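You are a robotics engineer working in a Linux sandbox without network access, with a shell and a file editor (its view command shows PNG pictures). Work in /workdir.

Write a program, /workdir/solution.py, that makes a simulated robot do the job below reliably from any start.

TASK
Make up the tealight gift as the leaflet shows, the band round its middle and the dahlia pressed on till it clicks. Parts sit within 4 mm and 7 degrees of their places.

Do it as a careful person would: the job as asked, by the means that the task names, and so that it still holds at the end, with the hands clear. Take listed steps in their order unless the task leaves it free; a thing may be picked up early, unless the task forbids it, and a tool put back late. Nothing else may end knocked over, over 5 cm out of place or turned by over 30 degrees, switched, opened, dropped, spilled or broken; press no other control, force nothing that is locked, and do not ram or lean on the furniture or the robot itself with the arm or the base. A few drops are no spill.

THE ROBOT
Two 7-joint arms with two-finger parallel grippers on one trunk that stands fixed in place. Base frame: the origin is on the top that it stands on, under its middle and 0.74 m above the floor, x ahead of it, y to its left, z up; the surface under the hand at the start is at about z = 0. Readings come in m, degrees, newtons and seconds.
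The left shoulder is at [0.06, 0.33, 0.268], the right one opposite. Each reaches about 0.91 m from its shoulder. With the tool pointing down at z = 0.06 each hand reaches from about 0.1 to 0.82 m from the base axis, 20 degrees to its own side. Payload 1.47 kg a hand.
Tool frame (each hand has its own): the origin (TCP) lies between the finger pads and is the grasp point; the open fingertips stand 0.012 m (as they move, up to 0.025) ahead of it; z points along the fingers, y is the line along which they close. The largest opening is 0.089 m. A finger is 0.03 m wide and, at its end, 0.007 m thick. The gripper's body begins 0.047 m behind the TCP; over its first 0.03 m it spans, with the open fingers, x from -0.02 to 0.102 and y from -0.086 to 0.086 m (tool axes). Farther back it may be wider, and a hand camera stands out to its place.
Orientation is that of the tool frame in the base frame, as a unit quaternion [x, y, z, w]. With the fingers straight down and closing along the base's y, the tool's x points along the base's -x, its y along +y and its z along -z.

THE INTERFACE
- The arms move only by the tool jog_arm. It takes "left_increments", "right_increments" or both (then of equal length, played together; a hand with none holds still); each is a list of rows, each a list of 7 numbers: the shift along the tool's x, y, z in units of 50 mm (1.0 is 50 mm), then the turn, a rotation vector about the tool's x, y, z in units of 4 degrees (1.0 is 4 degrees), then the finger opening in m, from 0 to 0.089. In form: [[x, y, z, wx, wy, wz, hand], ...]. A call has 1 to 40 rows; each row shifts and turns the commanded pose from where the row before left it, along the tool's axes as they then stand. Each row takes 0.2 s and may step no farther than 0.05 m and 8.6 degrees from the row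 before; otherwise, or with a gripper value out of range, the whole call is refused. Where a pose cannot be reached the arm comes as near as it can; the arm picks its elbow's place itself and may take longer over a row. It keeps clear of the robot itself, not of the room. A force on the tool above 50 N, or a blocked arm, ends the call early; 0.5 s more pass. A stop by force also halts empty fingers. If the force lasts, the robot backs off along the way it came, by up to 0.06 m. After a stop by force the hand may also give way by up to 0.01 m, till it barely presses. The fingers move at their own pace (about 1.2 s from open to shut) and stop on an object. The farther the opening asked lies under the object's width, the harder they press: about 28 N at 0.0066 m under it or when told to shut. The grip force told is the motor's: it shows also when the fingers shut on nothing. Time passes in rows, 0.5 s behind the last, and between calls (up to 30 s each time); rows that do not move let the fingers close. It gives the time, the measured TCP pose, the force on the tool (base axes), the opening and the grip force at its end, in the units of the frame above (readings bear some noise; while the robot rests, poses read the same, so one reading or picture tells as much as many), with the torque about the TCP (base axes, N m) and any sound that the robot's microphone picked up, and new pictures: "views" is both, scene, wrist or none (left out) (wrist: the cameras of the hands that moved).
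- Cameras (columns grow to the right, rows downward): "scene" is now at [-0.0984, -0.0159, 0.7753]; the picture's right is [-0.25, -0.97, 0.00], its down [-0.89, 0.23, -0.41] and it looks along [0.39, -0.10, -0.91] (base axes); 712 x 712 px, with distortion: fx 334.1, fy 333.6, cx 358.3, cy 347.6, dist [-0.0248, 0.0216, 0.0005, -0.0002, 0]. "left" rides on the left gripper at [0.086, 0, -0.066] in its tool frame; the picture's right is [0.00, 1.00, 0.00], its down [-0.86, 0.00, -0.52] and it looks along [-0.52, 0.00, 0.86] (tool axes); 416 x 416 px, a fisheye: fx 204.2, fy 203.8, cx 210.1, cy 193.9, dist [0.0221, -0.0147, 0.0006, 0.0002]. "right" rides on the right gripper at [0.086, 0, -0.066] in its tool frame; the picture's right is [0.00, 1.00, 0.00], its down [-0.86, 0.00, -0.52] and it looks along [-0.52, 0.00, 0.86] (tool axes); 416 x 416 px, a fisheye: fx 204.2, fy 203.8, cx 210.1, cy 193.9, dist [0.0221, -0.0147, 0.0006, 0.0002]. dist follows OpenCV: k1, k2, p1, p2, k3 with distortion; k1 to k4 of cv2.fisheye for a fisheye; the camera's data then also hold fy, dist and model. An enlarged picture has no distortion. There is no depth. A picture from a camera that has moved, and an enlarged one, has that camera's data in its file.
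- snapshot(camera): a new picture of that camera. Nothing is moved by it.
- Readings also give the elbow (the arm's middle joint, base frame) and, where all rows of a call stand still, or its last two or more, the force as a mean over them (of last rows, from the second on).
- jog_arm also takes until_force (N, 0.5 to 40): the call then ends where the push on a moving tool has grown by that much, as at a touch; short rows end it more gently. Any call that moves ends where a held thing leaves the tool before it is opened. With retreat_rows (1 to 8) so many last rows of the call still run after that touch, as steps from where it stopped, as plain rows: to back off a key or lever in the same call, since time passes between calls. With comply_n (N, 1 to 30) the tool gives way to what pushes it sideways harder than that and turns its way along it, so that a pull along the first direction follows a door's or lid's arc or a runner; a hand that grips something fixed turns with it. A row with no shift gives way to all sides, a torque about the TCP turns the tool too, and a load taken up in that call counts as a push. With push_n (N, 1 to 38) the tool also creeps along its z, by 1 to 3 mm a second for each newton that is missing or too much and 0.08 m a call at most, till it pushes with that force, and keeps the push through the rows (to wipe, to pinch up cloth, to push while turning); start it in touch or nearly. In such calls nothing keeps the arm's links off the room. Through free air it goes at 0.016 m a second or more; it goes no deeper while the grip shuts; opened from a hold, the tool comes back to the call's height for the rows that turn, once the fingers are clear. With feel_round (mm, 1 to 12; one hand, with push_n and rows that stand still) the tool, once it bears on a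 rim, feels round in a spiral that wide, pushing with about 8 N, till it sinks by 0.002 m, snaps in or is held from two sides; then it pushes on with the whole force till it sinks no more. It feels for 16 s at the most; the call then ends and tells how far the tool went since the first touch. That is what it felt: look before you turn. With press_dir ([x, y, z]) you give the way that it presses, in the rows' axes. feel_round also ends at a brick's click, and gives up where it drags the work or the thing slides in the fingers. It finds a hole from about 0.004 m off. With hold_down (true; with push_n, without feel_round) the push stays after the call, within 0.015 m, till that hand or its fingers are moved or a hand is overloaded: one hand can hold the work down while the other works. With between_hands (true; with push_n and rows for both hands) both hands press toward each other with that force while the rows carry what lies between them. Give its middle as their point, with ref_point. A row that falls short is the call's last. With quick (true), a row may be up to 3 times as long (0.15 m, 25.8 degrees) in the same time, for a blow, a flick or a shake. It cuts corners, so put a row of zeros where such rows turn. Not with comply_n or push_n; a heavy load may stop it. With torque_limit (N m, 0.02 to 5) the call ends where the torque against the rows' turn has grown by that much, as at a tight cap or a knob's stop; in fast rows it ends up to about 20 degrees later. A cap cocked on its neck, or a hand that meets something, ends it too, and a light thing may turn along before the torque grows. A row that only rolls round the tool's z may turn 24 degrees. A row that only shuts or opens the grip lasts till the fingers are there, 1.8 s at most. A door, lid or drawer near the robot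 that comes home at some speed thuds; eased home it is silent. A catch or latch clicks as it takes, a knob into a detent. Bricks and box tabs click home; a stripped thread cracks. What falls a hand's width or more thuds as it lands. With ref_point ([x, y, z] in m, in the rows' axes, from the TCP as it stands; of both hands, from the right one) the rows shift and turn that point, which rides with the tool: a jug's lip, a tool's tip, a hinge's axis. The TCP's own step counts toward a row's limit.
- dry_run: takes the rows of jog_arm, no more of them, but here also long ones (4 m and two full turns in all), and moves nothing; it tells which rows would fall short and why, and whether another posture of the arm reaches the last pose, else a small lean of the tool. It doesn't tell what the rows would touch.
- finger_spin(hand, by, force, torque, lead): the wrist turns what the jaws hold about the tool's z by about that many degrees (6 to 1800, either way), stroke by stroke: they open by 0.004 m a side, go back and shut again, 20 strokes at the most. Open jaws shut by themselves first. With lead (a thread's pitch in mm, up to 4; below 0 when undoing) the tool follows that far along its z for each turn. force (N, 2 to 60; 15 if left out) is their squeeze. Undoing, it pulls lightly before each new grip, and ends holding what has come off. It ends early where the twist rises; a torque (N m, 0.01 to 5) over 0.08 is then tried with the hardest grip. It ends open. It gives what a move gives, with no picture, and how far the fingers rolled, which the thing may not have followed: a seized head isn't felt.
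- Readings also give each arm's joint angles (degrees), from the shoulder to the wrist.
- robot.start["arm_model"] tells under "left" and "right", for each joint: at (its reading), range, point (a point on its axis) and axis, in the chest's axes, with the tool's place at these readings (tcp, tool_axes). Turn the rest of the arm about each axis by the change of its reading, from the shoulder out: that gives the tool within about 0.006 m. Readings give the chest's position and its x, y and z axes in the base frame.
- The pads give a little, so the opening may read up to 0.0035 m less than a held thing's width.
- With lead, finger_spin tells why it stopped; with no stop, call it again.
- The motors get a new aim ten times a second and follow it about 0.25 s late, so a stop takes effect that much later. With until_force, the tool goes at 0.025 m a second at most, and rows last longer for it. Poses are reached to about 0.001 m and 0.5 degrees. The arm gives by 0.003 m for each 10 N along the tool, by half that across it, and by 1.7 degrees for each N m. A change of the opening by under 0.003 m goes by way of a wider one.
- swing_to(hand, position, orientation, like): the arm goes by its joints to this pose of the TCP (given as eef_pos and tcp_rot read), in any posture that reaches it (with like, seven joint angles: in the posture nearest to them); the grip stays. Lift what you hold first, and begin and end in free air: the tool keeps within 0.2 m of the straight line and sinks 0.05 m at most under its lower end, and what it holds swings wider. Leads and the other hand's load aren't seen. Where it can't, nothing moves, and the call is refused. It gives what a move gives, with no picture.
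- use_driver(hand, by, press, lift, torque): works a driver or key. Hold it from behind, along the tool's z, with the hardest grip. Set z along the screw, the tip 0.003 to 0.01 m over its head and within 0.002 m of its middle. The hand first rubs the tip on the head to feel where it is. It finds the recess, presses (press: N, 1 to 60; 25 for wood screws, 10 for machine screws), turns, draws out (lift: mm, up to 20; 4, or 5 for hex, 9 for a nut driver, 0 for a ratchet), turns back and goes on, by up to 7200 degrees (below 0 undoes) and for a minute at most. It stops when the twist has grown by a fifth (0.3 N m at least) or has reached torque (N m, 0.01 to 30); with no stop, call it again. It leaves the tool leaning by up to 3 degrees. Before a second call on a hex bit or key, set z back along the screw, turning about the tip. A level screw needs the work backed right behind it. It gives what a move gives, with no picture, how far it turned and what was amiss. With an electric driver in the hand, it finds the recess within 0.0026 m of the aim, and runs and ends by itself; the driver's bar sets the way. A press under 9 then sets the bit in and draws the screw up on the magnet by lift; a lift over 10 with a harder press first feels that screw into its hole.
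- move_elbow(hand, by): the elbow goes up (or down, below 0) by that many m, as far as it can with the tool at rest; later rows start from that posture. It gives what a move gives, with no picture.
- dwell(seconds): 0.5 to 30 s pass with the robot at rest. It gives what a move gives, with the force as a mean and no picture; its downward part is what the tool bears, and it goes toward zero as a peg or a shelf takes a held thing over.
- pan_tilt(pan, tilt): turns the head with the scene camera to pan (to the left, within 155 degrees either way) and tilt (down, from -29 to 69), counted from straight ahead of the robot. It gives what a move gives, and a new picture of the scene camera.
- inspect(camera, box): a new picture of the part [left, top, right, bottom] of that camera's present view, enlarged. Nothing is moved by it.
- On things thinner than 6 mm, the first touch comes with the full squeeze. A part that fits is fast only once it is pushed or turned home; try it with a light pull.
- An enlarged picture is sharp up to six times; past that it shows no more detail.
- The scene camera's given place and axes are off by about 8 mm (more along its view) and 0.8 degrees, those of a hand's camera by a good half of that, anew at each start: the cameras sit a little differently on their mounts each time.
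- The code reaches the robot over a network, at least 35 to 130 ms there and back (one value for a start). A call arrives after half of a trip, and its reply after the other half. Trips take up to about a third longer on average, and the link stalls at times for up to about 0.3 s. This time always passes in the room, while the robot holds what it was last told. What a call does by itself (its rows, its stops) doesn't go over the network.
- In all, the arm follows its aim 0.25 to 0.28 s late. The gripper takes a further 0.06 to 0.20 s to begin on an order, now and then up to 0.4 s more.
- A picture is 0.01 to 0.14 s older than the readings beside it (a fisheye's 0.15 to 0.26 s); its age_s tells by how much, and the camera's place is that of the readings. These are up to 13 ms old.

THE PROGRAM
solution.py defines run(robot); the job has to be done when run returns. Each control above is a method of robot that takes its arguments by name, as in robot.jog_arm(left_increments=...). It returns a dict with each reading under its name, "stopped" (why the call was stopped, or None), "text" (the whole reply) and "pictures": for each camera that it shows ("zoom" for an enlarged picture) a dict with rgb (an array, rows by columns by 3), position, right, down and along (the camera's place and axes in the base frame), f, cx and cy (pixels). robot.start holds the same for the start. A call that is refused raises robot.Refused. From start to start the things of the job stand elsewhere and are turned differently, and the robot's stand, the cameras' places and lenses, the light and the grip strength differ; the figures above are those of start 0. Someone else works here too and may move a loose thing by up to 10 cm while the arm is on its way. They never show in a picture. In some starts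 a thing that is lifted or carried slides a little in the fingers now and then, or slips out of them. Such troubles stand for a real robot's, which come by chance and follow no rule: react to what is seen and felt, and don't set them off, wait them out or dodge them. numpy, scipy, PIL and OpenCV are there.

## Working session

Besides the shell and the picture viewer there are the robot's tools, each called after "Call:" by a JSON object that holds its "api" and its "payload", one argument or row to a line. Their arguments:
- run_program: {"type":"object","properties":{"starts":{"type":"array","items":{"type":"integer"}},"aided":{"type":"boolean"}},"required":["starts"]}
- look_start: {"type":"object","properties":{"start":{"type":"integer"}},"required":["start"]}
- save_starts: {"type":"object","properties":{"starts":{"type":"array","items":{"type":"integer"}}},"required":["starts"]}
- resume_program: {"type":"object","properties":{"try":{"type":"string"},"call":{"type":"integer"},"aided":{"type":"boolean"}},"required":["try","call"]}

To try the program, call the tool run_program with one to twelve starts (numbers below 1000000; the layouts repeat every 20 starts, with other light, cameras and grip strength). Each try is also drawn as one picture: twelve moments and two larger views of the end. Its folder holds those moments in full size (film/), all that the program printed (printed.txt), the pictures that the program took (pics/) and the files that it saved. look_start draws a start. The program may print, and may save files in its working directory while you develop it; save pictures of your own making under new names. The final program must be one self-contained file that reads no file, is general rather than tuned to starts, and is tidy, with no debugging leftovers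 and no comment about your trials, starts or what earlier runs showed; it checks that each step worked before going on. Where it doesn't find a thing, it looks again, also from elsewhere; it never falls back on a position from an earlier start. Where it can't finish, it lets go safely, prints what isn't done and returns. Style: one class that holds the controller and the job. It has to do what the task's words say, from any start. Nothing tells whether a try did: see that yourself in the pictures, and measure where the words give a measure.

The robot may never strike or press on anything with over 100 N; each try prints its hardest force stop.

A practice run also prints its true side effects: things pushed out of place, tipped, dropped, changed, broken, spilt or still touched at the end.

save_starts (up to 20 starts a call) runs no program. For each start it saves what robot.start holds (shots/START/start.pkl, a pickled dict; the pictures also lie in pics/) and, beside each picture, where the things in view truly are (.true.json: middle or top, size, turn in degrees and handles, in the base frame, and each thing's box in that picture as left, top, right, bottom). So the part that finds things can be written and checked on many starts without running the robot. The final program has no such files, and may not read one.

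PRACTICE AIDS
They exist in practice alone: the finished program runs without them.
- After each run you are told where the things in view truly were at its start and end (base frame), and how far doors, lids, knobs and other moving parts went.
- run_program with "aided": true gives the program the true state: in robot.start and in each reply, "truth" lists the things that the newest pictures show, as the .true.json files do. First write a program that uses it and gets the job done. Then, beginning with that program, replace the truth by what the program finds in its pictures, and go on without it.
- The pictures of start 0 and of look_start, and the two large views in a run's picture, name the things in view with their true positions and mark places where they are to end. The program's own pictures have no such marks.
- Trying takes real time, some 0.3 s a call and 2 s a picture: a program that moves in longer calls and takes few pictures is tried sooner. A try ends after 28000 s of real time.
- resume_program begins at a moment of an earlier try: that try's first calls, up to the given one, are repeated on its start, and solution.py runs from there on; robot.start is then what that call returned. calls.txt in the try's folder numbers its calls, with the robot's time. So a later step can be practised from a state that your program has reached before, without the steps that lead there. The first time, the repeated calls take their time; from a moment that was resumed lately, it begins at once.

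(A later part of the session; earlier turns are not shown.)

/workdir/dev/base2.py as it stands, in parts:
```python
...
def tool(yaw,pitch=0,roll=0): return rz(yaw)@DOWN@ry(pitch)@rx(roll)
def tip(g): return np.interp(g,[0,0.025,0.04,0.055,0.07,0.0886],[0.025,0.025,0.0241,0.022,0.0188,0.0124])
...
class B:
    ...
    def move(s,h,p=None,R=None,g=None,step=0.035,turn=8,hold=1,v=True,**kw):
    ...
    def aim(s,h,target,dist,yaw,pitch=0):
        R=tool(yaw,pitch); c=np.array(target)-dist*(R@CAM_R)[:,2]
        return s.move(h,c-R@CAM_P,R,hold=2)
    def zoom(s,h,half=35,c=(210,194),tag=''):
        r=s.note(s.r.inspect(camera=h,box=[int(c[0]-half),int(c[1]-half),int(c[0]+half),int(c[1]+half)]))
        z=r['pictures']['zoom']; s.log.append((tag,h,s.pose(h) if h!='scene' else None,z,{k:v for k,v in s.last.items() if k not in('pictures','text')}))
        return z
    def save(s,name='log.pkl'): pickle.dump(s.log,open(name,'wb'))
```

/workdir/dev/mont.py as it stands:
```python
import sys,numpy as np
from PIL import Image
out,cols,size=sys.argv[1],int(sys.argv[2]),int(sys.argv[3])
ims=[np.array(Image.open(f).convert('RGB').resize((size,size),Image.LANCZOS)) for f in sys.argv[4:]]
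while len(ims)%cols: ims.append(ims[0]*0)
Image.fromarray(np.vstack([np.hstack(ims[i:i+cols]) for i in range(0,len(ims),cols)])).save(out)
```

Call:
{"api": "run_program", "payload": {
  "starts": [14],
  "aided": true
}}

```text
start 14: the program ran to its end; ended at 109 s after 58 calls; force stops 0; side effects: none; picture: runs/006_start14/film.png
truly, at the start (base frame, m): slim card tray middle [0.307, -0.173, 0.018], turned -114.0 degrees; peach tealight middle [0.345, 0.051, 0.017], turned -85.0 degrees; ivory tealight middle [0.368, 0.263, 0.017], turned 33.0 degrees; ivory tealight middle [0.233, -0.027, 0.017], turned 172.0 degrees; peach tealight middle [0.318, 0.199, 0.017], turned -157.0 degrees; slim flowered lid middle [0.438, -0.123, 0.016], turned -94.0 degrees; ribbon band middle [0.438, -0.347, 0.023], turned 94.0 degrees; paper dahlia middle [0.311, -0.352, 0.016], turned 120.0 degrees; leaflet middle [0.624, -0.114, 0.133], turned -88.0 degrees; black project board middle [0.346, -0.078, 0.004], turned -90.0 degrees
truly, at the end (base frame, m): slim card tray middle [0.307, -0.173, 0.018], turned -114.0 degrees; peach tealight middle [0.345, 0.051, 0.017], turned -85.0 degrees; ivory tealight middle [0.368, 0.263, 0.017], turned 33.0 degrees; ivory tealight middle [0.233, -0.027, 0.017], turned 172.0 degrees; peach tealight middle [0.318, 0.199, 0.017], turned -157.0 degrees; slim flowered lid middle [0.438, -0.123, 0.016], turned -94.0 degrees; ribbon band middle [0.438, -0.347, 0.023], turned 94.0 degrees; paper dahlia middle [0.313, -0.354, 0.016], turned 120.0 degrees; black project board middle [0.346, -0.078, 0.004], turned -90.0 degrees; leaflet middle [0.624, -0.114, 0.133], turned -88.0 degrees
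left hand out of reach, approached as far as the arm can: row 1 (row 1: the arm would meet the other arm; short by 0.025 m and 6.0 degrees)
r 71.0 [ 0.3839 -0.0803  0.2011] e [ 3.9 -0.3  1.1] [-0.3  0.2 -0. ] F [0.6, 0.1, -0.9] g 0.0409 26.3 j [ 141   30 -111  130   31   65  -77]
r 74.2 [ 0.3802 -0.0806  0.1994] e [ 0.2 -0.6 -0.6] [ 0.2 -0.3  0.1] F [0.1, -0.1, 0.2] g 0.0409 26.0 j [ 158   19 -124  133   18   59 -157]
r 77.5 [ 0.3085 -0.3489  0.1179] e [-2.5  3.1 -2.1] [-0.2 -0.1  0.2] F [0.5, 0.3, -0.9] g 0.0409 26.9 j [ 141   45 -141  167   32   55 -119]
r 81.7 [ 0.313  -0.3541  0.0341] e [ 2.  -2.1  4.1] [-0.   0.   0.2] F [0.4, 0.3, 0.1] g 0.0409 26.1 j [ 134   22 -128  170   37   28 -121] stopped in row 10 (right hand): the force on the tool changed by as much as was asked; the commanded pose now lies on the row's line, as far along as the tool got
r 83.7 [ 0.3129 -0.3541  0.0341] e [-0.1  0.   0. ] [0. 0. 0.] F [-0.6, 0.5, -0.7] g 0.0604 0.0 j [ 134   22 -128  170   37   28 -121]
r 85.1 [ 0.313  -0.3523  0.1192] e [ 2.  -0.3 -0.8] [ 0.1 -0.1  0. ] F [0.3, 0.7, 0.6] g 0.0604 0.0 j [ 139   44 -140  166   33   55 -121]
r 87.4 [ 0.4355 -0.1224  0.1204] e [-2.5  0.6  0.4] [0.3 0.2 0.1] F [-0.4, -0.6, -0.8] g 0.0705 0.0 j [113  23 -87 133  31  50 -80]
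r 91.6 [ 0.4401 -0.1236  0.0338] e [ 2.1 -0.6 -0.9] [0.2 0.2 0.1] F [-0.5, 1.2, -0.8] g 0.0705 0.0 j [ 91  30 -61 134  44  40 -89]
r 94.2 [ 0.4393 -0.1233  0.034 ] e [ 0.7 -0.1 -0.4] [0.1 0.1 0.1] F [-0.1, -0.3, 0.5] g 0.0498 26.4 j [ 91  30 -61 134  44  40 -89]
r 95.5 [ 0.4376 -0.1229  0.1219] e [-0.4  0.1  1.9] [0.1 0.1 0. ] F [0.3, 0.2, 0.4] g 0.0498 26.3 j [113  21 -86 133  29  50 -79]
r 98.3 [ 0.3798 -0.0803  0.2002] e [-0.2 -0.3  0.2] [-0.  -0.1 -0.3] F [-0.5, -0.1, 0.0] g 0.0498 25.9 j [105  65 -68  90  -4 108 -64]
r 101.2 [ 0.4372 -0.1238  0.1206] e [-0.8 -0.8  0.6] [-0.3  0.  -0.3] F [-0.2, 0.7, 0.5] g 0.0498 26.8 j [113  21 -86 133  28  49 -78]
r 105.5 [ 0.4377 -0.1233  0.034 ] e [-0.3 -0.3  4. ] [ 0.2  0.1 -0.1] F [-1.0, 0.0, 1.1] g 0.0498 25.9 j [ 91  29 -61 134  42  39 -88] stopped in row 11 (right hand): the force on the tool changed by as much as was asked; the commanded pose now lies on the row's line, as far along as the tool got
r 107.5 [ 0.4377 -0.1233  0.0339] e [ 0.   0.  -0.1] [-0.  -0.2 -0. ] F [1.0, -0.1, 0.2] g 0.0701 0.0 j [ 91  29 -61 134  42  39 -88]
r 108.9 [ 0.4384 -0.1233  0.1206] e [ 0.4 -0.3  0.6] [-0.  -0.1 -0. ] F [0.6, 0.0, 0.9] g 0.0701 0.0 j [112  20 -86 133  27  49 -77]
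```

```bash
cd /workdir; d=$(ls -d runs/* | tail -1); echo $d; cut -c1-330 $d/printed.txt | head -24;  python dev/mont.py /tmp/m0.png 4 350 $(ls $d/pics/*zoom.png | sed -n '5p;10,30p')
```

```text
runs/006_start14
r 2.1 [ 0.3291 -0.3797  0.45  ] e [-0.9  0.3  0. ] [0.  0.  0.2] F [-0.5, -0.6, 0.1] g 0.089 0.0 j [  60  -48  -32  108  -26  114 -134]
l 4.5 [0.4098 0.1075 0.1103] e [ 1.1  0.7 -1.7] [-0.1 -0.   0. ] F [-0.4, 0.1, 0.6] g 0.0886 0.1 j [  41   10  -16  125   19   62 -146]
l 6.9 [0.3792 0.0867 0.1133] e [ 0.  -0.4  0.7] [-0.1 -0.   0.2] F [0.1, -0.6, 0.0] g 0.0886 0.1 j [ 47  -3 -10 141  -1  42 -92]
l 9.7 [0.3867 0.1393 0.1143] e [ 0.2 -0.3  2.3] [ 0.2 -0.   0.1] F [-0.1, 0.1, 0.1] g 0.0886 0.1 j [ 41 -13 -16 155  27  29 -78]
l 12.7 [0.3958 0.0988 0.0945] e [-0.3  1.  -0.9] [-0.1  0.1 -0. ] F [0.8, -1.0, 0.5] g 0.0886 0.1 j [ 30   1   4 140   0  39  14]
l 17.5 [0.5801 0.2664 0.2003] e [ 0.1  1.6 -1.3] [ 0.1 -0.  -0.1] F [0.2, 0.0, -0.7] g 0.0886 0.0 j [  8  16 -18 107  47  73  59]
l 21.7 [0.3296 0.381  0.4496] e [-0.4  1.  -0.4] [ 0.2 -0.1 -0.2] F [0.6, 0.7, -0.7] g 0.0886 0.0 j [ 15 -35 -14 110  -9 104   1]
r 25.3 [ 0.3901 -0.1068  0.1106] e [ 1.4  0.  -1.4] [ 0.1 -0.1  0.1] F [-0.2, 0.5, 0.2] g 0.089 0.1 j [  90   16  -66  128   31   65 -155]
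r 27.7 [0.3591 0.0123 0.1127] e [-0.1 -0.6  0.1] [ 0.   0.1 -0.1] F [0.7, 0.2, 0.2] g 0.089 0.0 j [ 119   20  -72  128   27   48 -101]
r 30.5 [ 0.3693 -0.2684  0.1138] e [2.8 1.2 1.8] [-0.1 -0.1  0.1] F [0.3, -0.7, -0.1] g 0.089 0.1 j [ 143   26 -141  159   49   51 -116]
r 33.7 [ 0.3761 -0.0991  0.0955] e [-0.  -1.3  0.1] [0.2 0.3 0. ] F [0.7, -0.4, 0.3] g 0.089 0.1 j [127  40 -93 140  51  56 -21]
r 40.0 [ 0.4216 -0.1218  0.1253] e [0.4 0.  0.7] [-0.3  0.  -0.1] F [0.0, -0.1, 0.2] g 0.089 0.1 j [ 113   69 -100  131   68   84  166]
r 47.8 [ 0.4383 -0.1065  0.1247] e [-0.9 -0.3  0.1] [ 0.2 -0.  -0.3] F [0.4, -0.3, -0.6] g 0.089 0.0 j [110  17 -82 132  23  48 -72]
r 49.6 [ 0.3522 -0.1995  0.1481] e [ 2.2  0.5 -1.9] [ 0.2 -0.1 -0.1] F [0.7, 0.2, 0.8] g 0.089 0.1 j [ 152   36 -129  152   33   57  -92]
r 51.5 [ 0.31   -0.2745  0.0893] e [-1.  -0.2  1.3] [-0.1  0.1  0.2] F [-0.7, -0.3, 0.3] g 0.089 0.1 j [140  45 -97 156  15  56 -71]
r 54.0 [ 0.3105 -0.3699  0.0921] e [-0.5  1.2 -0.4] [ 0.   0.1 -0.2] F [-0.7, 1.1, -1.0] g 0.089 0.1 j [ 135   28 -152  165   35   52 -135]
r 55.2 [ 0.3108 -0.3494  0.0808] e [-0.2  2.6  0.8] [-0.2 -0.2 -0.1] F [-0.3, -0.5, -0.2] g 0.0602 0.2 j [ 140   36 -137  169   36   45 -119]
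r 57.7 [ 0.3093 -0.3519  0.0345] e [-1.7  0.1 -0.1] [ 0.1 -0.  -0.1] F [-0.1, -0.2, 0.3] g 0.0602 0.0 j [ 136   22 -130  171   38   29 -120]
r 60.3 [ 0.3092 -0.3519  0.0346] e [-1.3  0.1  0. ] [ 0.  -0.1 -0.1] F [0.7, -0.3, 1.2] g 0.0409 26.7 j [ 136   22 -130  171   38   29 -120]
r 61.6 [ 0.3064 -0.3535  0.1191] e [-4.6 -1.5 -0.9] [ 0.1  0.  -0.1] F [0.8, 0.3, 0.2] g 0.0409 26.6 j [ 140   46 -142  167   32   56 -120]
r 64.5 [ 0.3802 -0.0773  0.2001] e [0.2 2.7 0.1] [-0.1  0.2  0. ] F [0.1, -0.4, 0.6] g 0.0409 26.2 j [106  68 -71  89  -1 108 -67]
l 67.5 [0.3783 0.2079 0.3062] e [-1.7  7.9  6.2] [-0.1  0.2 -4. ] F [-0.4, -0.1, 0.5] g 0.0886 0.0 j [ -1 -28  17 129   8  78  99] left hand out of reach, approached as far as the arm can: row 12 (row 12: the arm would meet the other arm; short by 0.011 m and 4.0 degrees)
l 68.2 [0.3783 0.2079 0.3062] e [ -1.9 170.2  37.3] [44.9 -1.5 -4. ] F [0.0, 0.4, 0.5] g 0.0886 0.1 j [ -1 -28  17 130   8  78  99] left hand out of reach, approached as far as the arm can: row 1 (row 1: the arm would meet the other arm; short by 0.025 m and 6.0 degrees)
r 71.0 [ 0.3839 -0.0803  0.2011] e [ 3.9 -0.3  1.1] [-0.3  0.2 -0. ] F [0.6, 0.1, -0.9] g 0.0409 26.3 j [ 141   30 -111  130   31   65  -77]
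```

View /tmp/m0.png

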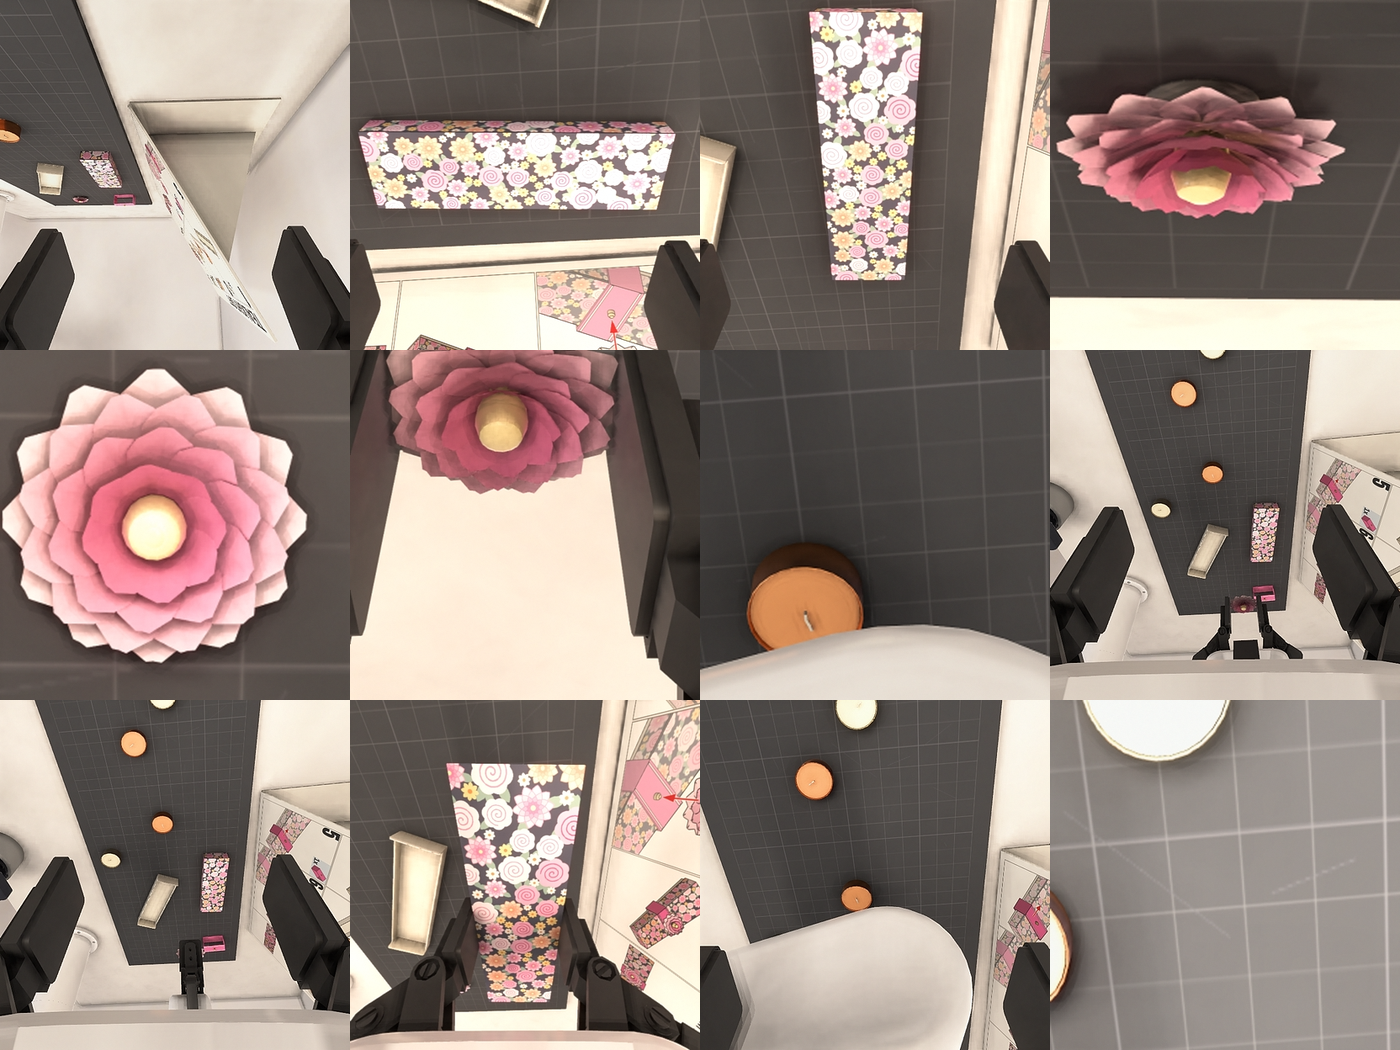

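```bash
cd /workdir; python dev/t_grid.py runs/006_start14/log.pkl | head -8; cat > dev/t_meas.py <<'E'
import pickle,sys,numpy as np,cv2
from scipy.spatial.transform import Rotation as Rot
from scipy.optimize import least_squares
from scipy.ndimage import map_coordinates
from PIL import Image
np.set_printoptions(precision=3,suppress=True,linewidth=160)
L=pickle.load(open('runs/003_start0/log.pkl','rb'))
fix=np.array([-0.606e-3,-1.566e-3,1.749e-3,*np.radians([-0.251,0.307,-0.209])])
def cam(z,fix):
    A=Rot.from_matrix(np.column_stack([z['right'],z['down'],z['along']])).as_matrix()
    return z['position']+A@fix[:3],A@Rot.from_rotvec(fix[3:]).as_matrix()
def ray(z,u,v):
    p,R=cam(z,fix); return p,R@np.array([(u-z['cx'])/z['f'],(v-z['cy'])/z['f'],1])
ims=[]
for i,box in((3,(0,150,80,320)),(3,(170,260,260,420)),(7,(200,50,330,220)),(7,(170,200,260,330))):
    im=Image.fromarray(L[i][3]['rgb']).crop(box); k=5
    a=np.array(im.resize((im.width*k,im.height*k),Image.BICUBIC)).copy()
    for x in range((box[0]+9)//10*10,box[2],10): cv2.putText(a,str(x),(int((x-box[0]+.5)*k)-10,10),0,0.35,(0,255,0)); a[12:20,int((x-box[0]+.5)*k)]=(0,255,0)
    for y in range((box[1]+9)//10*10,box[3],10): cv2.putText(a,str(y),(0,int((y-box[1]+.5)*k)),0,0.35,(0,255,0)); a[int((y-box[1]+.5)*k),20:28]=(0,255,0)
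    ims.append(np.pad(a,((0,860-len(a)),(0,5),(0,0))))
Image.fromarray(np.hstack(ims)).save('/tmp/m0.png')
E
python dev/t_meas.py
```

```text
6750 0.97 0.057 [-5.539 -0.801  1.794] [ 0.108  0.18  -0.567]
6175 0.96 0.074 [-7.359 -0.806  1.822] [ 0.173  0.301 -1.054]
7147 0.97 0.065 [-7.415 -2.059  1.565] [-0.137  0.049 -0.548]
7141 0.97 0.09 [-6.076 -3.746  1.768] [-0.32  -0.015 -0.456]
5196 0.9 0.08 [-2.78  -0.495 -0.291] [ 0.551 -0.18   0.558]
5623 0.95 0.078 [-3.093 -1.863  0.389] [ 0.235 -0.317  0.708]
5891 0.87 0.089 [-3.662 -5.1   -0.49 ] [-0.008 -0.575  0.512]
4883 0.88 0.092 [-6.428 -5.32   0.306] [-0.307 -0.187  0.692]
```

View /tmp/m0.png

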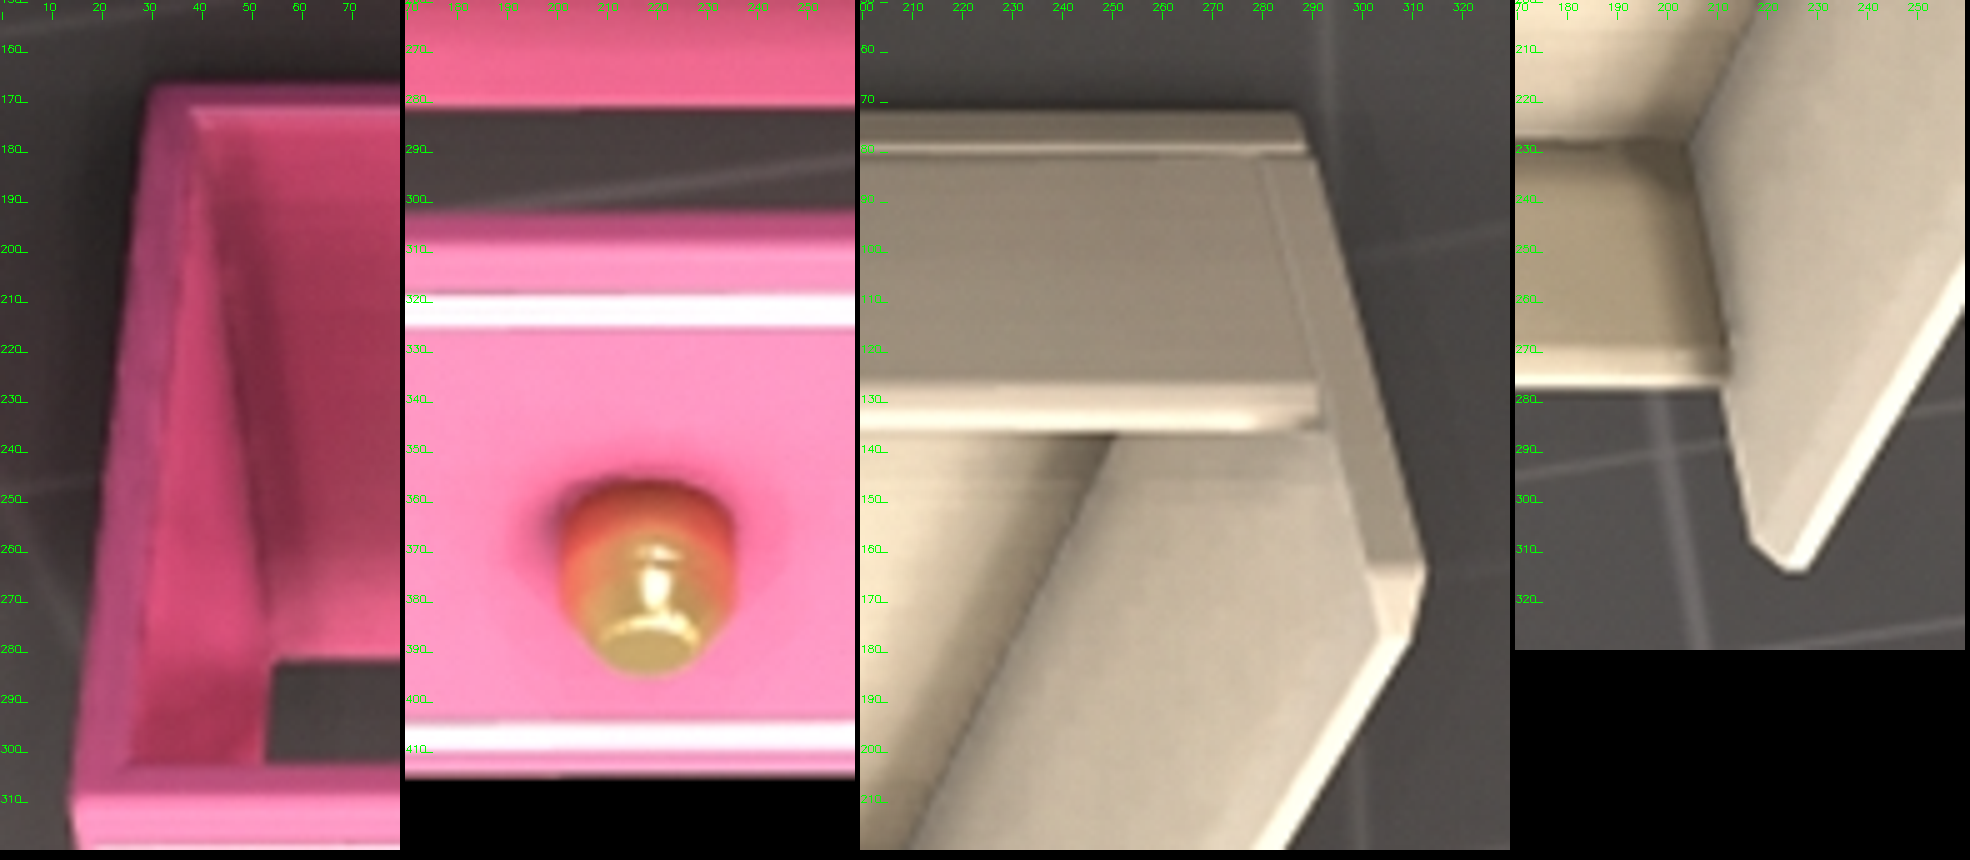

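```bash
cd /workdir; cat > dev/vis0.py <<'E'
import numpy as np, cv2
from types import SimpleNamespace
from scipy.spatial import ConvexHull
from scipy.spatial.transform import Rotation
from scipy.ndimage import maximum_filter1d, gaussian_filter1d
from scipy.optimize import least_squares
def make_view(pic, fix):
    axes = Rotation.from_matrix(np.column_stack([pic['right'], pic['down'], pic['along']])).as_matrix()
    return SimpleNamespace(rgb=pic['rgb'], f=pic['f'], c=np.array([pic['cx'], pic['cy']]),
        p=pic['position'] + axes @ fix[:3], R=axes @ Rotation.from_rotvec(fix[3:]).as_matrix())
def project(view, P):
    q = (P - view.p) @ view.R
    return view.f * q[..., :2] / np.maximum(q[..., 2:], 1e-3) + view.c
E
cat > dev/t_dim.py <<'E'
import pickle,sys
sys.path.insert(0,'dev')
from vis0 import *
from scipy.ndimage import map_coordinates
np.set_printoptions(precision=2,suppress=True,linewidth=160)
L=pickle.load(open('runs/003_start0/log.pkl','rb'))
fix=np.array([-0.606e-3,-1.566e-3,1.749e-3,*np.radians([-0.251,0.307,-0.209])])
V=[make_view(l[3],fix) for l in L]
def rz(a): return Rotation.from_euler('z',a,degrees=True).as_matrix()
def fit(x0,segs,names,rng=(12,6,3,2,2)):
    x=np.array(x0,float)
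    def world(x,P): return (np.array(P)@rz(x[2]).T+[x[0],x[1],8])*1e-3
    for r in rng:
        obs=[]
        for k,(vi,a,b) in enumerate(segs(x)):
            t=np.linspace(.15,.85,15)[:,None]; uv=project(V[vi],world(x,np.array(a)*(1-t)+np.array(b)*t)); d=uv[-1]-uv[0]; n=np.array([-d[1],d[0]])/np.hypot(*d)
            s=np.arange(-r,r+.01,.25); q=uv[:,None]+s[:,None]*n
            ok=(q.min((1,2))>1)&(q.max((1,2))<414)
            I=np.stack([map_coordinates(V[vi].rgb[...,c].astype(float),[q[...,1],q[...,0]],order=3) for c in range(3)],-1)
            g=np.linalg.norm(gaussian_filter1d(I,2,axis=1,order=1,mode='nearest'),axis=2); obs.append((uv+s[g.argmax(1)][:,None]*n,n,ok))
        def res(x):
            t=np.linspace(.15,.85,15)[:,None]
            return np.concatenate([(((project(V[vi],world(x,np.array(a)*(1-t)+np.array(b)*t))-o)@n)[ok]) for (vi,a,b),(o,n,ok) in zip(segs(x),obs)]+[(x-x0)*0.01])
        x=least_squares(res,x,loss='soft_l1',f_scale=0.5).x
    print(dict(zip(['x','y','yaw']+names,x.round(2).tolist())),np.median(abs(res(x))).round(2)); return x
def band(x):
    l,w,h=x[3]/2,x[4]/2,x[5]; S=[]
    for vi in range(4):
        S+=[(vi,(-l,-w,h),(l,-w,h)),(vi,(-l,w,h),(l,w,h))]
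        if vi!=1: S+=[(vi,(l,-w,0),(l,w,0)),(vi,(l,-w,0),(l,-w,h)),(vi,(l,w,0),(l,w,h))]
        else: S+=[(vi,(-l,-w,h),(-l,w,h)),(vi,(l,-w,h),(l,w,h))]
    return S
xb=fit([342,-306,168,26,55,26],band,['L','W','H'],(8,4,2,2))
def back(vi,x,uv,axis,val):
    v=V[vi]; d=v.R@np.array([*((np.array(uv)-v.c)/v.f),1]); o=rz(x[2]).T@(v.p*1e3-[x[0],x[1],8]); d=rz(x[2]).T@d
    return o+d*(val-o[axis])/d[axis]
l=xb[3]/2
for uv in((29.5,167),(13.5,309),(38,171),(25.5,303)): print('mouth',back(3,xb,uv,0,l))
print('cam',rz(xb[2]).T@(V[3].p*1e3-[xb[0],xb[1],8]))
for X in(-13,-11,-10): print('far',X,back(3,xb,(54,281.5),0,X),back(3,xb,(52.5,302),0,X))
for uv in((217,356),(200,370),(236,370),(218,385),(208,389),(228,389),(218,395)): print('stud',back(3,xb,uv,0,0))
def tray(x):
    l,w,h,s=x[3]/2,x[4]/2,x[5],x[6]
    return [(5,(l-.5,-w+3,h),(l-.5,w-3,h)),(5,(-l,w,s-1),(l,w,s-1)),(5,(-l,-w,s-1),(l,-w,s-1)),(6,(-l,w,0),(0,w,0)),(7,(l-30,w,0),(l,w,0)),(8,(-l+30,w,0),(-l,w,0)),
      (7,(l,w,0),(l,w,h-2)),(8,(-l,w,0),(-l,w,h-2)),(7,(l-30,-w+.5,s),(l,-w+.5,s)),(8,(-l+30,-w+.5,s),(-l,-w+.5,s)),(7,(l-.5,-w+3,h),(l-.5,w-3,h)),(8,(-l+.5,-w+3,h),(-l+.5,w-3,h))]
xt=fit([215,-205,-20,164,46,20,12],tray,['L','W','H','S'],(10,6,3,2,2))
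for uv in((250,72),(250,81),(250,126),(250,132),(250,136),(287,72),(313,163),(301,163),(304,176),(310,178)): print('near wall',uv,back(7,xt,uv,1,xt[4]/2))
for uv in((304,176),(310,178)): print('top',uv,back(7,xt,uv,2,xt[5]))
for uv in((190,227.5),(190,269),(190,277)): print('far',back(7,xt,uv,1,-xt[4]/2+1.5))
for uv in((217,308),(224,314),(228,313)): print('far corner',back(7,xt,uv,1,-xt[4]/2),back(7,xt,uv,2,xt[5]))
E
python dev/t_dim.py
```

```text
{'x': 342.0, 'y': -306.05, 'yaw': 167.51, 'L': 23.66, 'W': 54.8, 'H': 25.06} 0.5
mouth [11.83 27.09  0.05]
mouth [11.83 27.07 25.6 ]
mouth [11.83 25.8   0.83]
mouth [11.83 25.55 24.61]
cam [161.37   0.92 136.27]
far -13 [-13.    25.51   1.85] [-13.    25.45   5.87]
far -11 [-11.    25.23   3.39] [-11.    25.17   7.37]
far -10 [-10.    25.09   4.16] [-10.    25.03   8.12]
stud [ 0.   -0.06 24.99]
stud [-0.    2.3  27.34]
stud [ 0.   -2.69 27.34]
stud [ 0.   -0.19 29.81]
stud [ 0.    1.19 30.46]
stud [ 0.   -1.56 30.46]
stud [ 0.   -0.18 31.44]
{'x': 215.45, 'y': -206.03, 'yaw': -20.3, 'L': 164.77, 'W': 45.95, 'H': 18.66, 'S': 10.67} 0.35
near wall (250, 72) [76.12 22.98 -1.37]
near wall (250, 81) [75.75 22.98  0.5 ]
near wall (250, 126) [73.95 22.98  9.62]
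near wall (250, 132) [73.72 22.98 10.8 ]
near wall (250, 136) [73.57 22.98 11.58]
near wall (287, 72) [82.18 22.98 -1.44]
near wall (313, 163) [82.36 22.98 16.69]
near wall (301, 163) [80.49 22.98 16.71]
near wall (304, 176) [80.42 22.98 19.16]
near wall (310, 178) [81.26 22.98 19.52]
top (304, 176) [80.77 22.27 18.66]
top (310, 178) [81.89 21.75 18.66]
far [ 78.16 -21.48   0.32]
far [ 76.59 -21.48   9.53]
far [ 76.29 -21.48  11.26]
far corner [ 80.73 -22.98  16.97] [ 79.53 -19.91  18.66]
far corner [ 81.8  -22.98  18.22] [ 81.48 -22.17  18.66]
far corner [ 82.58 -22.98  18.01] [ 82.1  -21.78  18.66]
```

```bash
cd /workdir; cat > dev/vis1.py <<'E'
import itertools
from types import SimpleNamespace

import cv2
import numpy as np
from scipy.ndimage import gaussian_filter1d, grey_opening, maximum_filter1d
from scipy.optimize import least_squares
from scipy.spatial import ConvexHull
from scipy.spatial.transform import Rotation

MM = 1e-3
def pose(p=(0, 0, 0), yaw=0.0, pitch=0.0, roll=0.0):
    T = np.eye(4)
    T[:3, :3] = Rotation.from_euler('ZYX', [yaw, pitch, roll], degrees=True).as_matrix()
    T[:3, 3] = p
    return T
def inv(T): return np.linalg.inv(T)
def apply(T, points): return np.asarray(points) @ T[:3, :3].T + T[:3, 3]
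def nudged(T, d):
    out = np.eye(4)
    out[:3, :3] = Rotation.from_rotvec(d[3:]).as_matrix()
    out[:3, 3] = d[:3]
    return T @ out
def corners(xs, ys, zs): return np.array(list(itertools.product(xs, ys, zs)), float)
def ring(radius, z, n=24):
    a = np.arange(n) * 2 * np.pi / n
    return np.column_stack([radius * np.cos(a), radius * np.sin(a), np.full(n, z)])
def along_edges(segments, spacing):
    out = []
    for a, b in segments:
        n = max(1, round(np.linalg.norm(b - a) / spacing))
        out += [[*(a + (b - a) * (k + 0.5) / n), *((b - a) / np.linalg.norm(b - a))] for k in range(n)]
    return np.array(out).reshape(-1, 6)
def planes_of(points): return np.unique(ConvexHull(points).equations.round(7), axis=0)
def shape(solids=(), loops=(), spacing=2.0):
    solids = [s * MM for s in solids]
    segments = []
    for points in solids:
        hull = ConvexHull(points)
        for i, neighbours in enumerate(hull.neighbors):
            for k, j in enumerate(neighbours):
                if j > i and hull.equations[i, :3] @ hull.equations[j, :3] < 0.999:
                    segments.append(points[np.delete(hull.simplices[i], k)])
    rims = [pair for loop in loops for pair in zip(loop * MM, np.roll(loop, -1, axis=0) * MM)]
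    return SimpleNamespace(solids=[planes_of(s) for s in solids], edges=along_edges(segments, spacing * MM),
                           rims=along_edges(rims, spacing * MM))
def make_view(picture, mount_fix, blockers=()):
    T = np.eye(4)
    T[:3, :3] = Rotation.from_matrix(np.column_stack([picture[k] for k in ('right', 'down', 'along')])).as_matrix()
    T[:3, 3] = picture['position']
    return SimpleNamespace(rgb=picture['rgb'].astype(np.float32), f=picture['f'], c=np.array([picture['cx'], picture['cy']]),
                           T=nudged(T, mount_fix), blockers=list(blockers))
def project(view, points):
    q = apply(inv(view.T), points)
    return view.f * q[..., :2] / np.maximum(q[..., 2:], MM) + view.c
def sample(view, uv):
    uv = uv.astype(np.float32)
    return cv2.remap(view.rgb, uv[..., 0], uv[..., 1], cv2.INTER_CUBIC, borderMode=cv2.BORDER_REPLICATE)
def crosses(solids, eye, points, limit=np.inf):
    hit = np.zeros(len(points), bool)
    for planes in solids:
        slope = (points - eye) @ planes[:, :3].T
        t = -(planes[:, :3] @ eye + planes[:, 3]) / np.where(slope == 0, 1e-12, slope)
        enter, leave = np.where(slope < 0, t, 0).max(1), np.where(slope >= 0, t, np.inf).min(1)
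        hit |= (enter < leave) & (enter < limit)
    return hit
def outline(view, model, T):
    eye = apply(inv(T), view.T[:3, 3])
    samples = np.vstack([model.edges, model.rims])
    P, tangent = samples[:, :3], samples[:, 3:]
    out = np.cross(tangent, eye - P)
    keep = np.linalg.norm(out, axis=1) > 0.25 * np.linalg.norm(eye - P, axis=1)
    out /= np.linalg.norm(out, axis=1, keepdims=True) + 1e-12
    n = len(model.edges)
    front, back = (crosses(model.solids, eye, P[:n] + s * 0.01 * MM * out[:n]) for s in (1, -1))
    keep[:n] &= front != back
    out[:n][front] *= -1
    P, out, tangent = P[keep], out[keep], tangent[keep]
    world = apply(T, P)
    uv = project(view, world)
    along = project(view, apply(T, P + MM * tangent)) - uv
    normal = along[:, ::-1] * [1, -1] / np.linalg.norm(along, axis=1, keepdims=True)
    scale = ((project(view, apply(T, P + MM * out)) - uv) * normal).sum(1)
    keep = ((uv > 4) & (uv < np.array(view.rgb.shape[1::-1]) - 5)).all(1)
    for step in (0, 1.5 * MM):
        keep &= ~crosses(view.blockers, view.T[:3, 3], apply(T, P + step * out), 1.0)
    return P[keep], uv[keep], (normal * scale[:, None])[keep]
def edge_scores(view, uv, outward, reach):
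    """outward: pixels per mm.  Scores of offsets in mm"""
    size = np.linalg.norm(outward, axis=1)
    ds = 0.5 / np.median(size)
    s = np.arange(-np.ceil(reach / ds) - 4, np.ceil((reach + 3.5) / ds) + 9) * ds
    sideways = (outward[:, ::-1] * [1, -1] / size[:, None])[:, None]
    line = uv[:, None] + s[:, None] * outward[:, None]
    colour = np.mean([sample(view, line + k * sideways) for k in (-1, 0, 1)], axis=0)
    colour = grey_opening(colour, size=(1, 2 * int(0.5 / ds + 1.5) + 1, 1))
    step = np.linalg.norm(gaussian_filter1d(colour, 1.5, axis=1, order=1, mode='nearest'), axis=2)
    sharp = step / (step + 6)
    half = int(1.5 / ds)
    beyond = np.roll(maximum_filter1d(sharp, 2 * half + 1, axis=1), -(half + 6), axis=1)
    peak = (step >= np.roll(step, 1, 1)) & (step > np.roll(step, -1, 1)) & (abs(s) <= reach)
    before, after = np.roll(step, 1, 1), np.roll(step, -1, 1)
    where = s + ds * np.clip((before - after) / np.minimum(2 * (before - 2 * step + after), -1e-6), -0.5, 0.5)
    return s, where, np.where(peak, sharp * (1.1 - beyond), 0)
def observe(views, model, T, axes, reach):
    """For each outline point: jacobian (mm per unit of the six pose changes), and edge candidates"""
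    out = []
    for view in views:
        P, uv, outward = outline(view, model, T)
        if len(P) < 3:
            continue
        moved = [project(view, apply(shifted(T, axes, d * 1e-5), P)) for d in np.eye(6)]
        J = np.stack([((m - uv) * outward).sum(1) / (outward ** 2).sum(1) / 1e-5 for m in moved], 1)
        out.append((J, *edge_scores(view, uv, outward, reach)))
    return out
def shifted(T, axes, d):
    out = T.copy()
    out[:3, 3] += axes @ d[:3]
    out[:3, :3] = Rotation.from_rotvec(axes @ d[3:]).as_matrix() @ T[:3, :3]
    return out
def fit(views, model, T, freedom, axes=np.eye(3), search=True):
    """freedom: how far (mm, degrees) the pose may be off"""
    bound = np.array(freedom) * np.repeat([MM, np.pi / 180], 3)
    total = np.zeros(6)
    if search:
        seen = observe(views, model, T, axes, 0.5)
        if not seen:
            return T, 0.0
        effect = np.abs(np.vstack([o[0] for o in seen])).max(0) * bound
        widest = np.argsort(effect)[-3:]
        steps = [np.linspace(-b, b, 2 * min(int(e / 0.7), 8) + 1) if k in widest and e > 0.7 else [0] for k, (b, e) in enumerate(zip(bound, effect))]
        tries = np.array(list(itertools.product(*steps)))
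        votes = 0
        for J, s, _, score in observe(views, model, T, axes, np.linalg.norm(effect[widest]) + 1):
            width = max(0.5, effect.max() / 16) / (s[1] - s[0])
            soft = gaussian_filter1d(maximum_filter1d(score, int(2 * width) + 1, axis=1), width / 2, axis=1)
            index = np.clip(np.rint((tries @ J.T - s[0]) / (s[1] - s[0])).astype(int), 0, len(s) - 1)
            votes = votes + soft[np.arange(len(J)), index].sum(1)
        total = tries[np.argmax(votes)]
        T = shifted(T, axes, total)
    quality = 0.0
    for reach in (2.0, 1.5, 1.0, 0.6, 0.6):
        seen = observe(views, model, T, axes, reach)
        if not seen:
            return T, 0.0
        J = np.vstack([o[0] for o in seen])
        best = [(score * np.exp(-(s / reach) ** 2)).argmax(1)[:, None] for _, s, _, score in seen]
        offset, weight = (np.concatenate([np.take_along_axis(o[k], b, 1)[:, 0] for o, b in zip(seen, best)]) for k in (2, 3))
        weight = np.where(weight > 0.15, weight, 0)
        d = np.zeros(6)
        for _ in range(6):
            w = weight / (1 + ((offset - J @ d) / (reach / 4)) ** 2) / 0.3 ** 2
            d = np.linalg.solve(J.T @ (J * w[:, None]) + np.diag(4 / bound ** 2), J.T @ (w * offset) - 4 * total / bound ** 2)
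        total = total + d
        T = shifted(T, axes, d)
        quality = np.mean(np.minimum(weight / 0.4, 1) * (abs(offset - J @ d) < 0.35))
    return T, quality
def draw(view,model,T,k=2):
    im=cv2.resize(view.rgb.astype(np.uint8),None,fx=k,fy=k,interpolation=cv2.INTER_CUBIC)
    P,uv,o=outline(view,model,T)
    for a in uv: cv2.circle(im,tuple(np.rint(((a+.5)*k-.5)*16).astype(int)),16,(0,255,0),-1,cv2.LINE_AA,4)
    return im
E
cat > dev/t_dim.py <<'E'
import pickle,sys
sys.path.insert(0,'dev')
from vis1 import *
from scipy.optimize import minimize
from PIL import Image
np.set_printoptions(precision=2,suppress=True,linewidth=160)
L=pickle.load(open('runs/003_start0/log.pkl','rb'))
fix=np.array([-0.606e-3,-1.566e-3,1.749e-3,*np.radians([-0.251,0.307,-0.209])])
V=[make_view(l[3],fix) for l in L]
FLAT=[4,4,.02,.01,.01,4]
def show(T): return (T[:3,3]*1e3).round(2),Rotation.from_matrix(T[:3,:3]).as_euler('ZYX',degrees=True).round(2)
def resid(views,model,T,name):
    for v in views:
        P,uv,o=outline(v,model,T); s,where,score=edge_scores(v,uv,o,1.2); b=score.argmax(1); off=where[np.arange(len(b)),b]; w=score.max(1)
        keys={}
        E=np.vstack([model.edges,model.rims])
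        for p,f,ww in zip(P,off,w):
            t=E[np.argmin(np.linalg.norm(E[:,:3]-p,axis=1)),3:]
            if abs(t).max()<.98: continue
            k=tuple('*' if abs(t[i])>.9 else round(p[i]*1e3) for i in range(3))
            if ww>.2: keys.setdefault(k,[]).append(f)
        print(name,'eye',(apply(inv(T),v.T[:3,3])*1e3).round(),{k:round(float(np.median(x)),2) for k,x in keys.items() if len(x)>3})
band=shape([corners((-13,13),(-27.5,27.5),(0,25.6))],spacing=1.5)
T,q=fit(V[:4],band,pose((.342,-.306,.008),168),FLAT); print(show(T),q); resid(V[:4],band,T,'band'); Tb=T
def end(s): return np.vstack([corners((s*80.3,s*82),(-23,23),(0,18)),corners((s*80.3,s*81.2),(-21.5,21.5),(20,))])
tray=shape([corners((-82,82),(-23,23),(0,11)),end(1),end(-1)])
T,q=fit(V[5:9],tray,pose((.215,-.205,.008),-20),FLAT); print(show(T),q); resid(V[5:9],tray,T,'tray')
def back(v,T,uv,axis,val):
    d=T[:3,:3].T@v.T[:3,:3]@np.array([*((np.array(uv)-v.c)/v.f),1]); o=apply(inv(T),v.T[:3,3])*1e3
    return o+d*(val-o[axis])/d[axis]
for uv in((29.5,167),(13.5,309),(38,171),(25.5,303)): print('mouth',back(V[3],Tb,uv,0,13))
for X in(-13,-10): print('far',X,back(V[3],Tb,(54,281.5),0,X))
for uv in((200,370),(236,370),(218,385),(208,389)): print('stud',back(V[3],Tb,uv,0,0))
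for uv in((250,72),(250,81),(250,126),(250,136),(287,72),(313,163),(301,163)): print('near wall',uv,back(V[7],T,uv,1,23))
for uv in((304,176),(310,178),(224,314),(228,313)): print('top',uv,back(V[7],T,uv,2,20))
for uv in((190,227.5),(190,269),(190,277)): print('far',back(V[7],T,uv,1,-21.5))
Image.fromarray(np.vstack([np.hstack([draw(V[i],band,Tb,1) for i in(0,1,3)]),np.hstack([draw(V[i],tray,T,1) for i in(5,7,8)])])).save('/tmp/m0.png')
E
python dev/t_dim.py
```

```text
(array([ 342.69, -306.17,    8.  ]), array([167.27,  -0.  ,   0.  ])) 0.8064762
band eye [106.  -1. 188.] {(13, '*', 0): -0.15, (13, -28, '*'): -0.15, ('*', -28, 26): -0.13, (13, 28, '*'): -0.2, (-13, '*', 26): -0.02, ('*', 28, 26): -0.12}
band eye [  4.   1. 214.] {('*', -28, 26): -0.23, (13, '*', 26): -0.93, (-13, '*', 26): 1.2, ('*', 28, 26): -0.02}
band eye [160.   2. 137.] {(13, '*', 0): 0.27, (13, -28, '*'): -0.4, ('*', -28, 26): -0.39, (13, 28, '*'): -0.0, (-13, '*', 26): -0.23, ('*', 28, 26): -0.11}
band eye [162.   2. 136.] {(13, '*', 0): -0.22, (13, -28, '*'): -0.17, ('*', -28, 26): -0.01, (13, 28, '*'): -0.42, ('*', 28, 26): -0.35}
(array([ 215.5 , -205.62,    8.  ]), array([-19.81,  -0.  ,  -0.  ])) 0.65908486
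tray eye [ 21.  23. 240.] {('*', 23, 0): 0.09, ('*', -23, 11): 0.24, (82, 23, '*'): 0.03, (-82, 23, '*'): -0.3, (80, -23, '*'): 0.06, (82, '*', 18): 0.31, (-80, -23, '*'): 0.12, (-80, 23, '*'): -0.27}
tray eye [  2. 183. 131.] {('*', 23, 0): 0.46, ('*', -23, 11): 0.31, (82, 23, '*'): 0.05, (-82, 23, '*'): 1.01, (80, -23, '*'): 0.11, (81, '*', 20): -0.02, (-80, -23, '*'): -0.82, (-81, '*', 20): 0.09}
tray eye [  2. 182. 131.] {('*', 23, 0): 0.36, ('*', -23, 11): 0.07, (82, 23, '*'): 0.06, (80, -23, '*'): 0.11, (81, '*', 20): -0.06}
tray eye [  2. 182. 131.] {('*', 23, 0): 0.05, ('*', -23, 11): -0.13, (-82, 23, '*'): 0.31, (-80, -23, '*'): -0.09, (-81, '*', 20): -0.39}
mouth [13.   27.08  0.59]
mouth [13.   27.05 26.04]
mouth [13.   25.79  1.36]
mouth [13.   25.55 25.04]
far -13 [-13.    25.58   1.39]
far -10 [-10.    25.17   3.7 ]
stud [ 0.    2.34 26.88]
stud [ 0.   -2.68 26.86]
stud [ 0.   -0.16 29.35]
stud [ 0.    1.22 30.01]
near wall (250, 72) [75.91 23.   -0.47]
near wall (250, 81) [75.54 23.    1.39]
near wall (250, 126) [73.76 23.   10.43]
near wall (250, 136) [73.38 23.   12.37]
near wall (287, 72) [81.9 23.  -0.5]
near wall (313, 163) [82.08 23.   17.5 ]
near wall (301, 163) [80.23 23.   17.51]
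top (304, 176) [80.11 23.09 20.  ]
top (310, 178) [81.21 22.56 20.  ]
top (224, 314) [ 80.43 -20.83  20.  ]
top (228, 313) [ 81.05 -20.45  20.  ]
far [ 77.67 -21.5    1.  ]
far [ 76.11 -21.5   10.15]
far [ 75.82 -21.5   11.87]
```

```bash
cd /workdir; cat dev/base2.py > solution.py; cat >> solution.py <<'E'
def run(robot):
    b=B(robot); L,R='left','right'
    _m=b.move
    def mv(*a,**k): k.setdefault('v',False); return _m(*a,**k)
    b.move=mv
    b.move(L,[0.33,0.38,0.45],tool(20))
    band=[0.438,-0.347,0.021]; tray=[0.307,-0.173,0.018]; tl=[0.345,0.051,0.017]; iv=[0.233,-0.027,0.017]; dah=[0.311,-0.352,0.016]
    for yaw,pitch in((-86,31),(-86,0),(-86,-35)): b.aim(R,band,0.17,yaw,pitch); b.zoom(R,42,tag='band')
    b.zoom(R,17,(210+28,194),tag='band')
    b.aim(R,band,0.17,-130,0); b.zoom(R,42,tag='band')
    b.aim(R,dah,0.17,-90,31); b.zoom(R,30,tag='dah')
    b.aim(R,dah,0.2,-90,-42); b.zoom(R,25,tag='dah')
    b.aim(R,tray,0.2,-114,31); b.zoom(R,90,tag='tray')
    e=np.array(tray)+rz(-114)@[-0.075,0,0]
    b.aim(R,e,0.17,-114,-25); b.zoom(R,35,tag='tray')
    b.aim(R,e,0.17,-114,31); b.zoom(R,35,tag='tray')
    b.aim(R,e,0.17,-204,-25); b.zoom(R,35,tag='tray')
    b.aim(R,tray,0.2,-204,0); b.zoom(R,95,tag='tray')
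    b.aim(R,tl,0.17,-180,31); b.zoom(R,30,tag='tl')
    b.aim(R,tl,0.17,-180,-30); b.zoom(R,30,tag='tl')
    b.aim(R,iv,0.17,-180,0); b.zoom(R,30,tag='tl')
    b.move(R,[0.35,-0.2,0.15],tool(-90))
    b.move(R,[0.311,-0.352,0.08],tool(-90),g=0.06)
    b.move(R,[0.311,-0.352,0.0105+tip(0.04)],step=0.01,until_force=4)
    b.move(R,g=0.0,hold=6)
    b.move(R,[0.311,-0.352,0.12])
    b.move(R,[0.38,-0.08,0.22],tool(-90,80))
    b.move(L,[0.38,0.3,0.3],tool(270))
    tgt=b.pose(R)[0]+b.pose(R)[1][:,2]*0.022
    b.aim(L,tgt,0.22,270,-50); b.zoom(L,25,tag='dahunder')
    b.move(R,[0.38,-0.08,0.22],tool(-90,50),hold=3); b.zoom(L,25,(210,182),tag='dahunder')
    b.move(R,[0.38,-0.08,0.22],tool(-90,0),hold=3); b.zoom(L,110,(210,225),tag='grip')
    b.move(R,[0.38,-0.08,0.22],tool(0,0),hold=3); b.zoom(L,110,(210,225),tag='grip')
    b.move(R,[0.311,-0.352,0.12],tool(-90));b.move(R,[0.311,-0.352,0.03],step=0.01,until_force=3);b.move(R,g=0.06,hold=4)
    b.move(R,[0.311,-0.352,0.12])
    b.move(R,[0.438,-0.123,0.12],tool(-94),g=0.07)
    b.move(R,[0.438,-0.123,0.012+tip(0.05)],step=0.01,until_force=4);b.move(R,g=0.0,hold=6)
    b.move(R,[0.438,-0.123,0.12])
    b.move(R,[0.38,-0.08,0.15],tool(-90,80),hold=3); b.zoom(L,35,(210,190),tag='lidunder')
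    b.move(R,[0.38,-0.08,0.15],tool(-90,60),hold=3); b.zoom(L,35,(210,190),tag='lidunder')
    b.move(R,[0.438,-0.123,0.12],tool(-94));b.move(R,[0.438,-0.123,0.03],step=0.01,until_force=3);b.move(R,g=0.07,hold=4)
    b.move(R,[0.438,-0.123,0.12])
    b.save()
E
```

```text
(no output)
```

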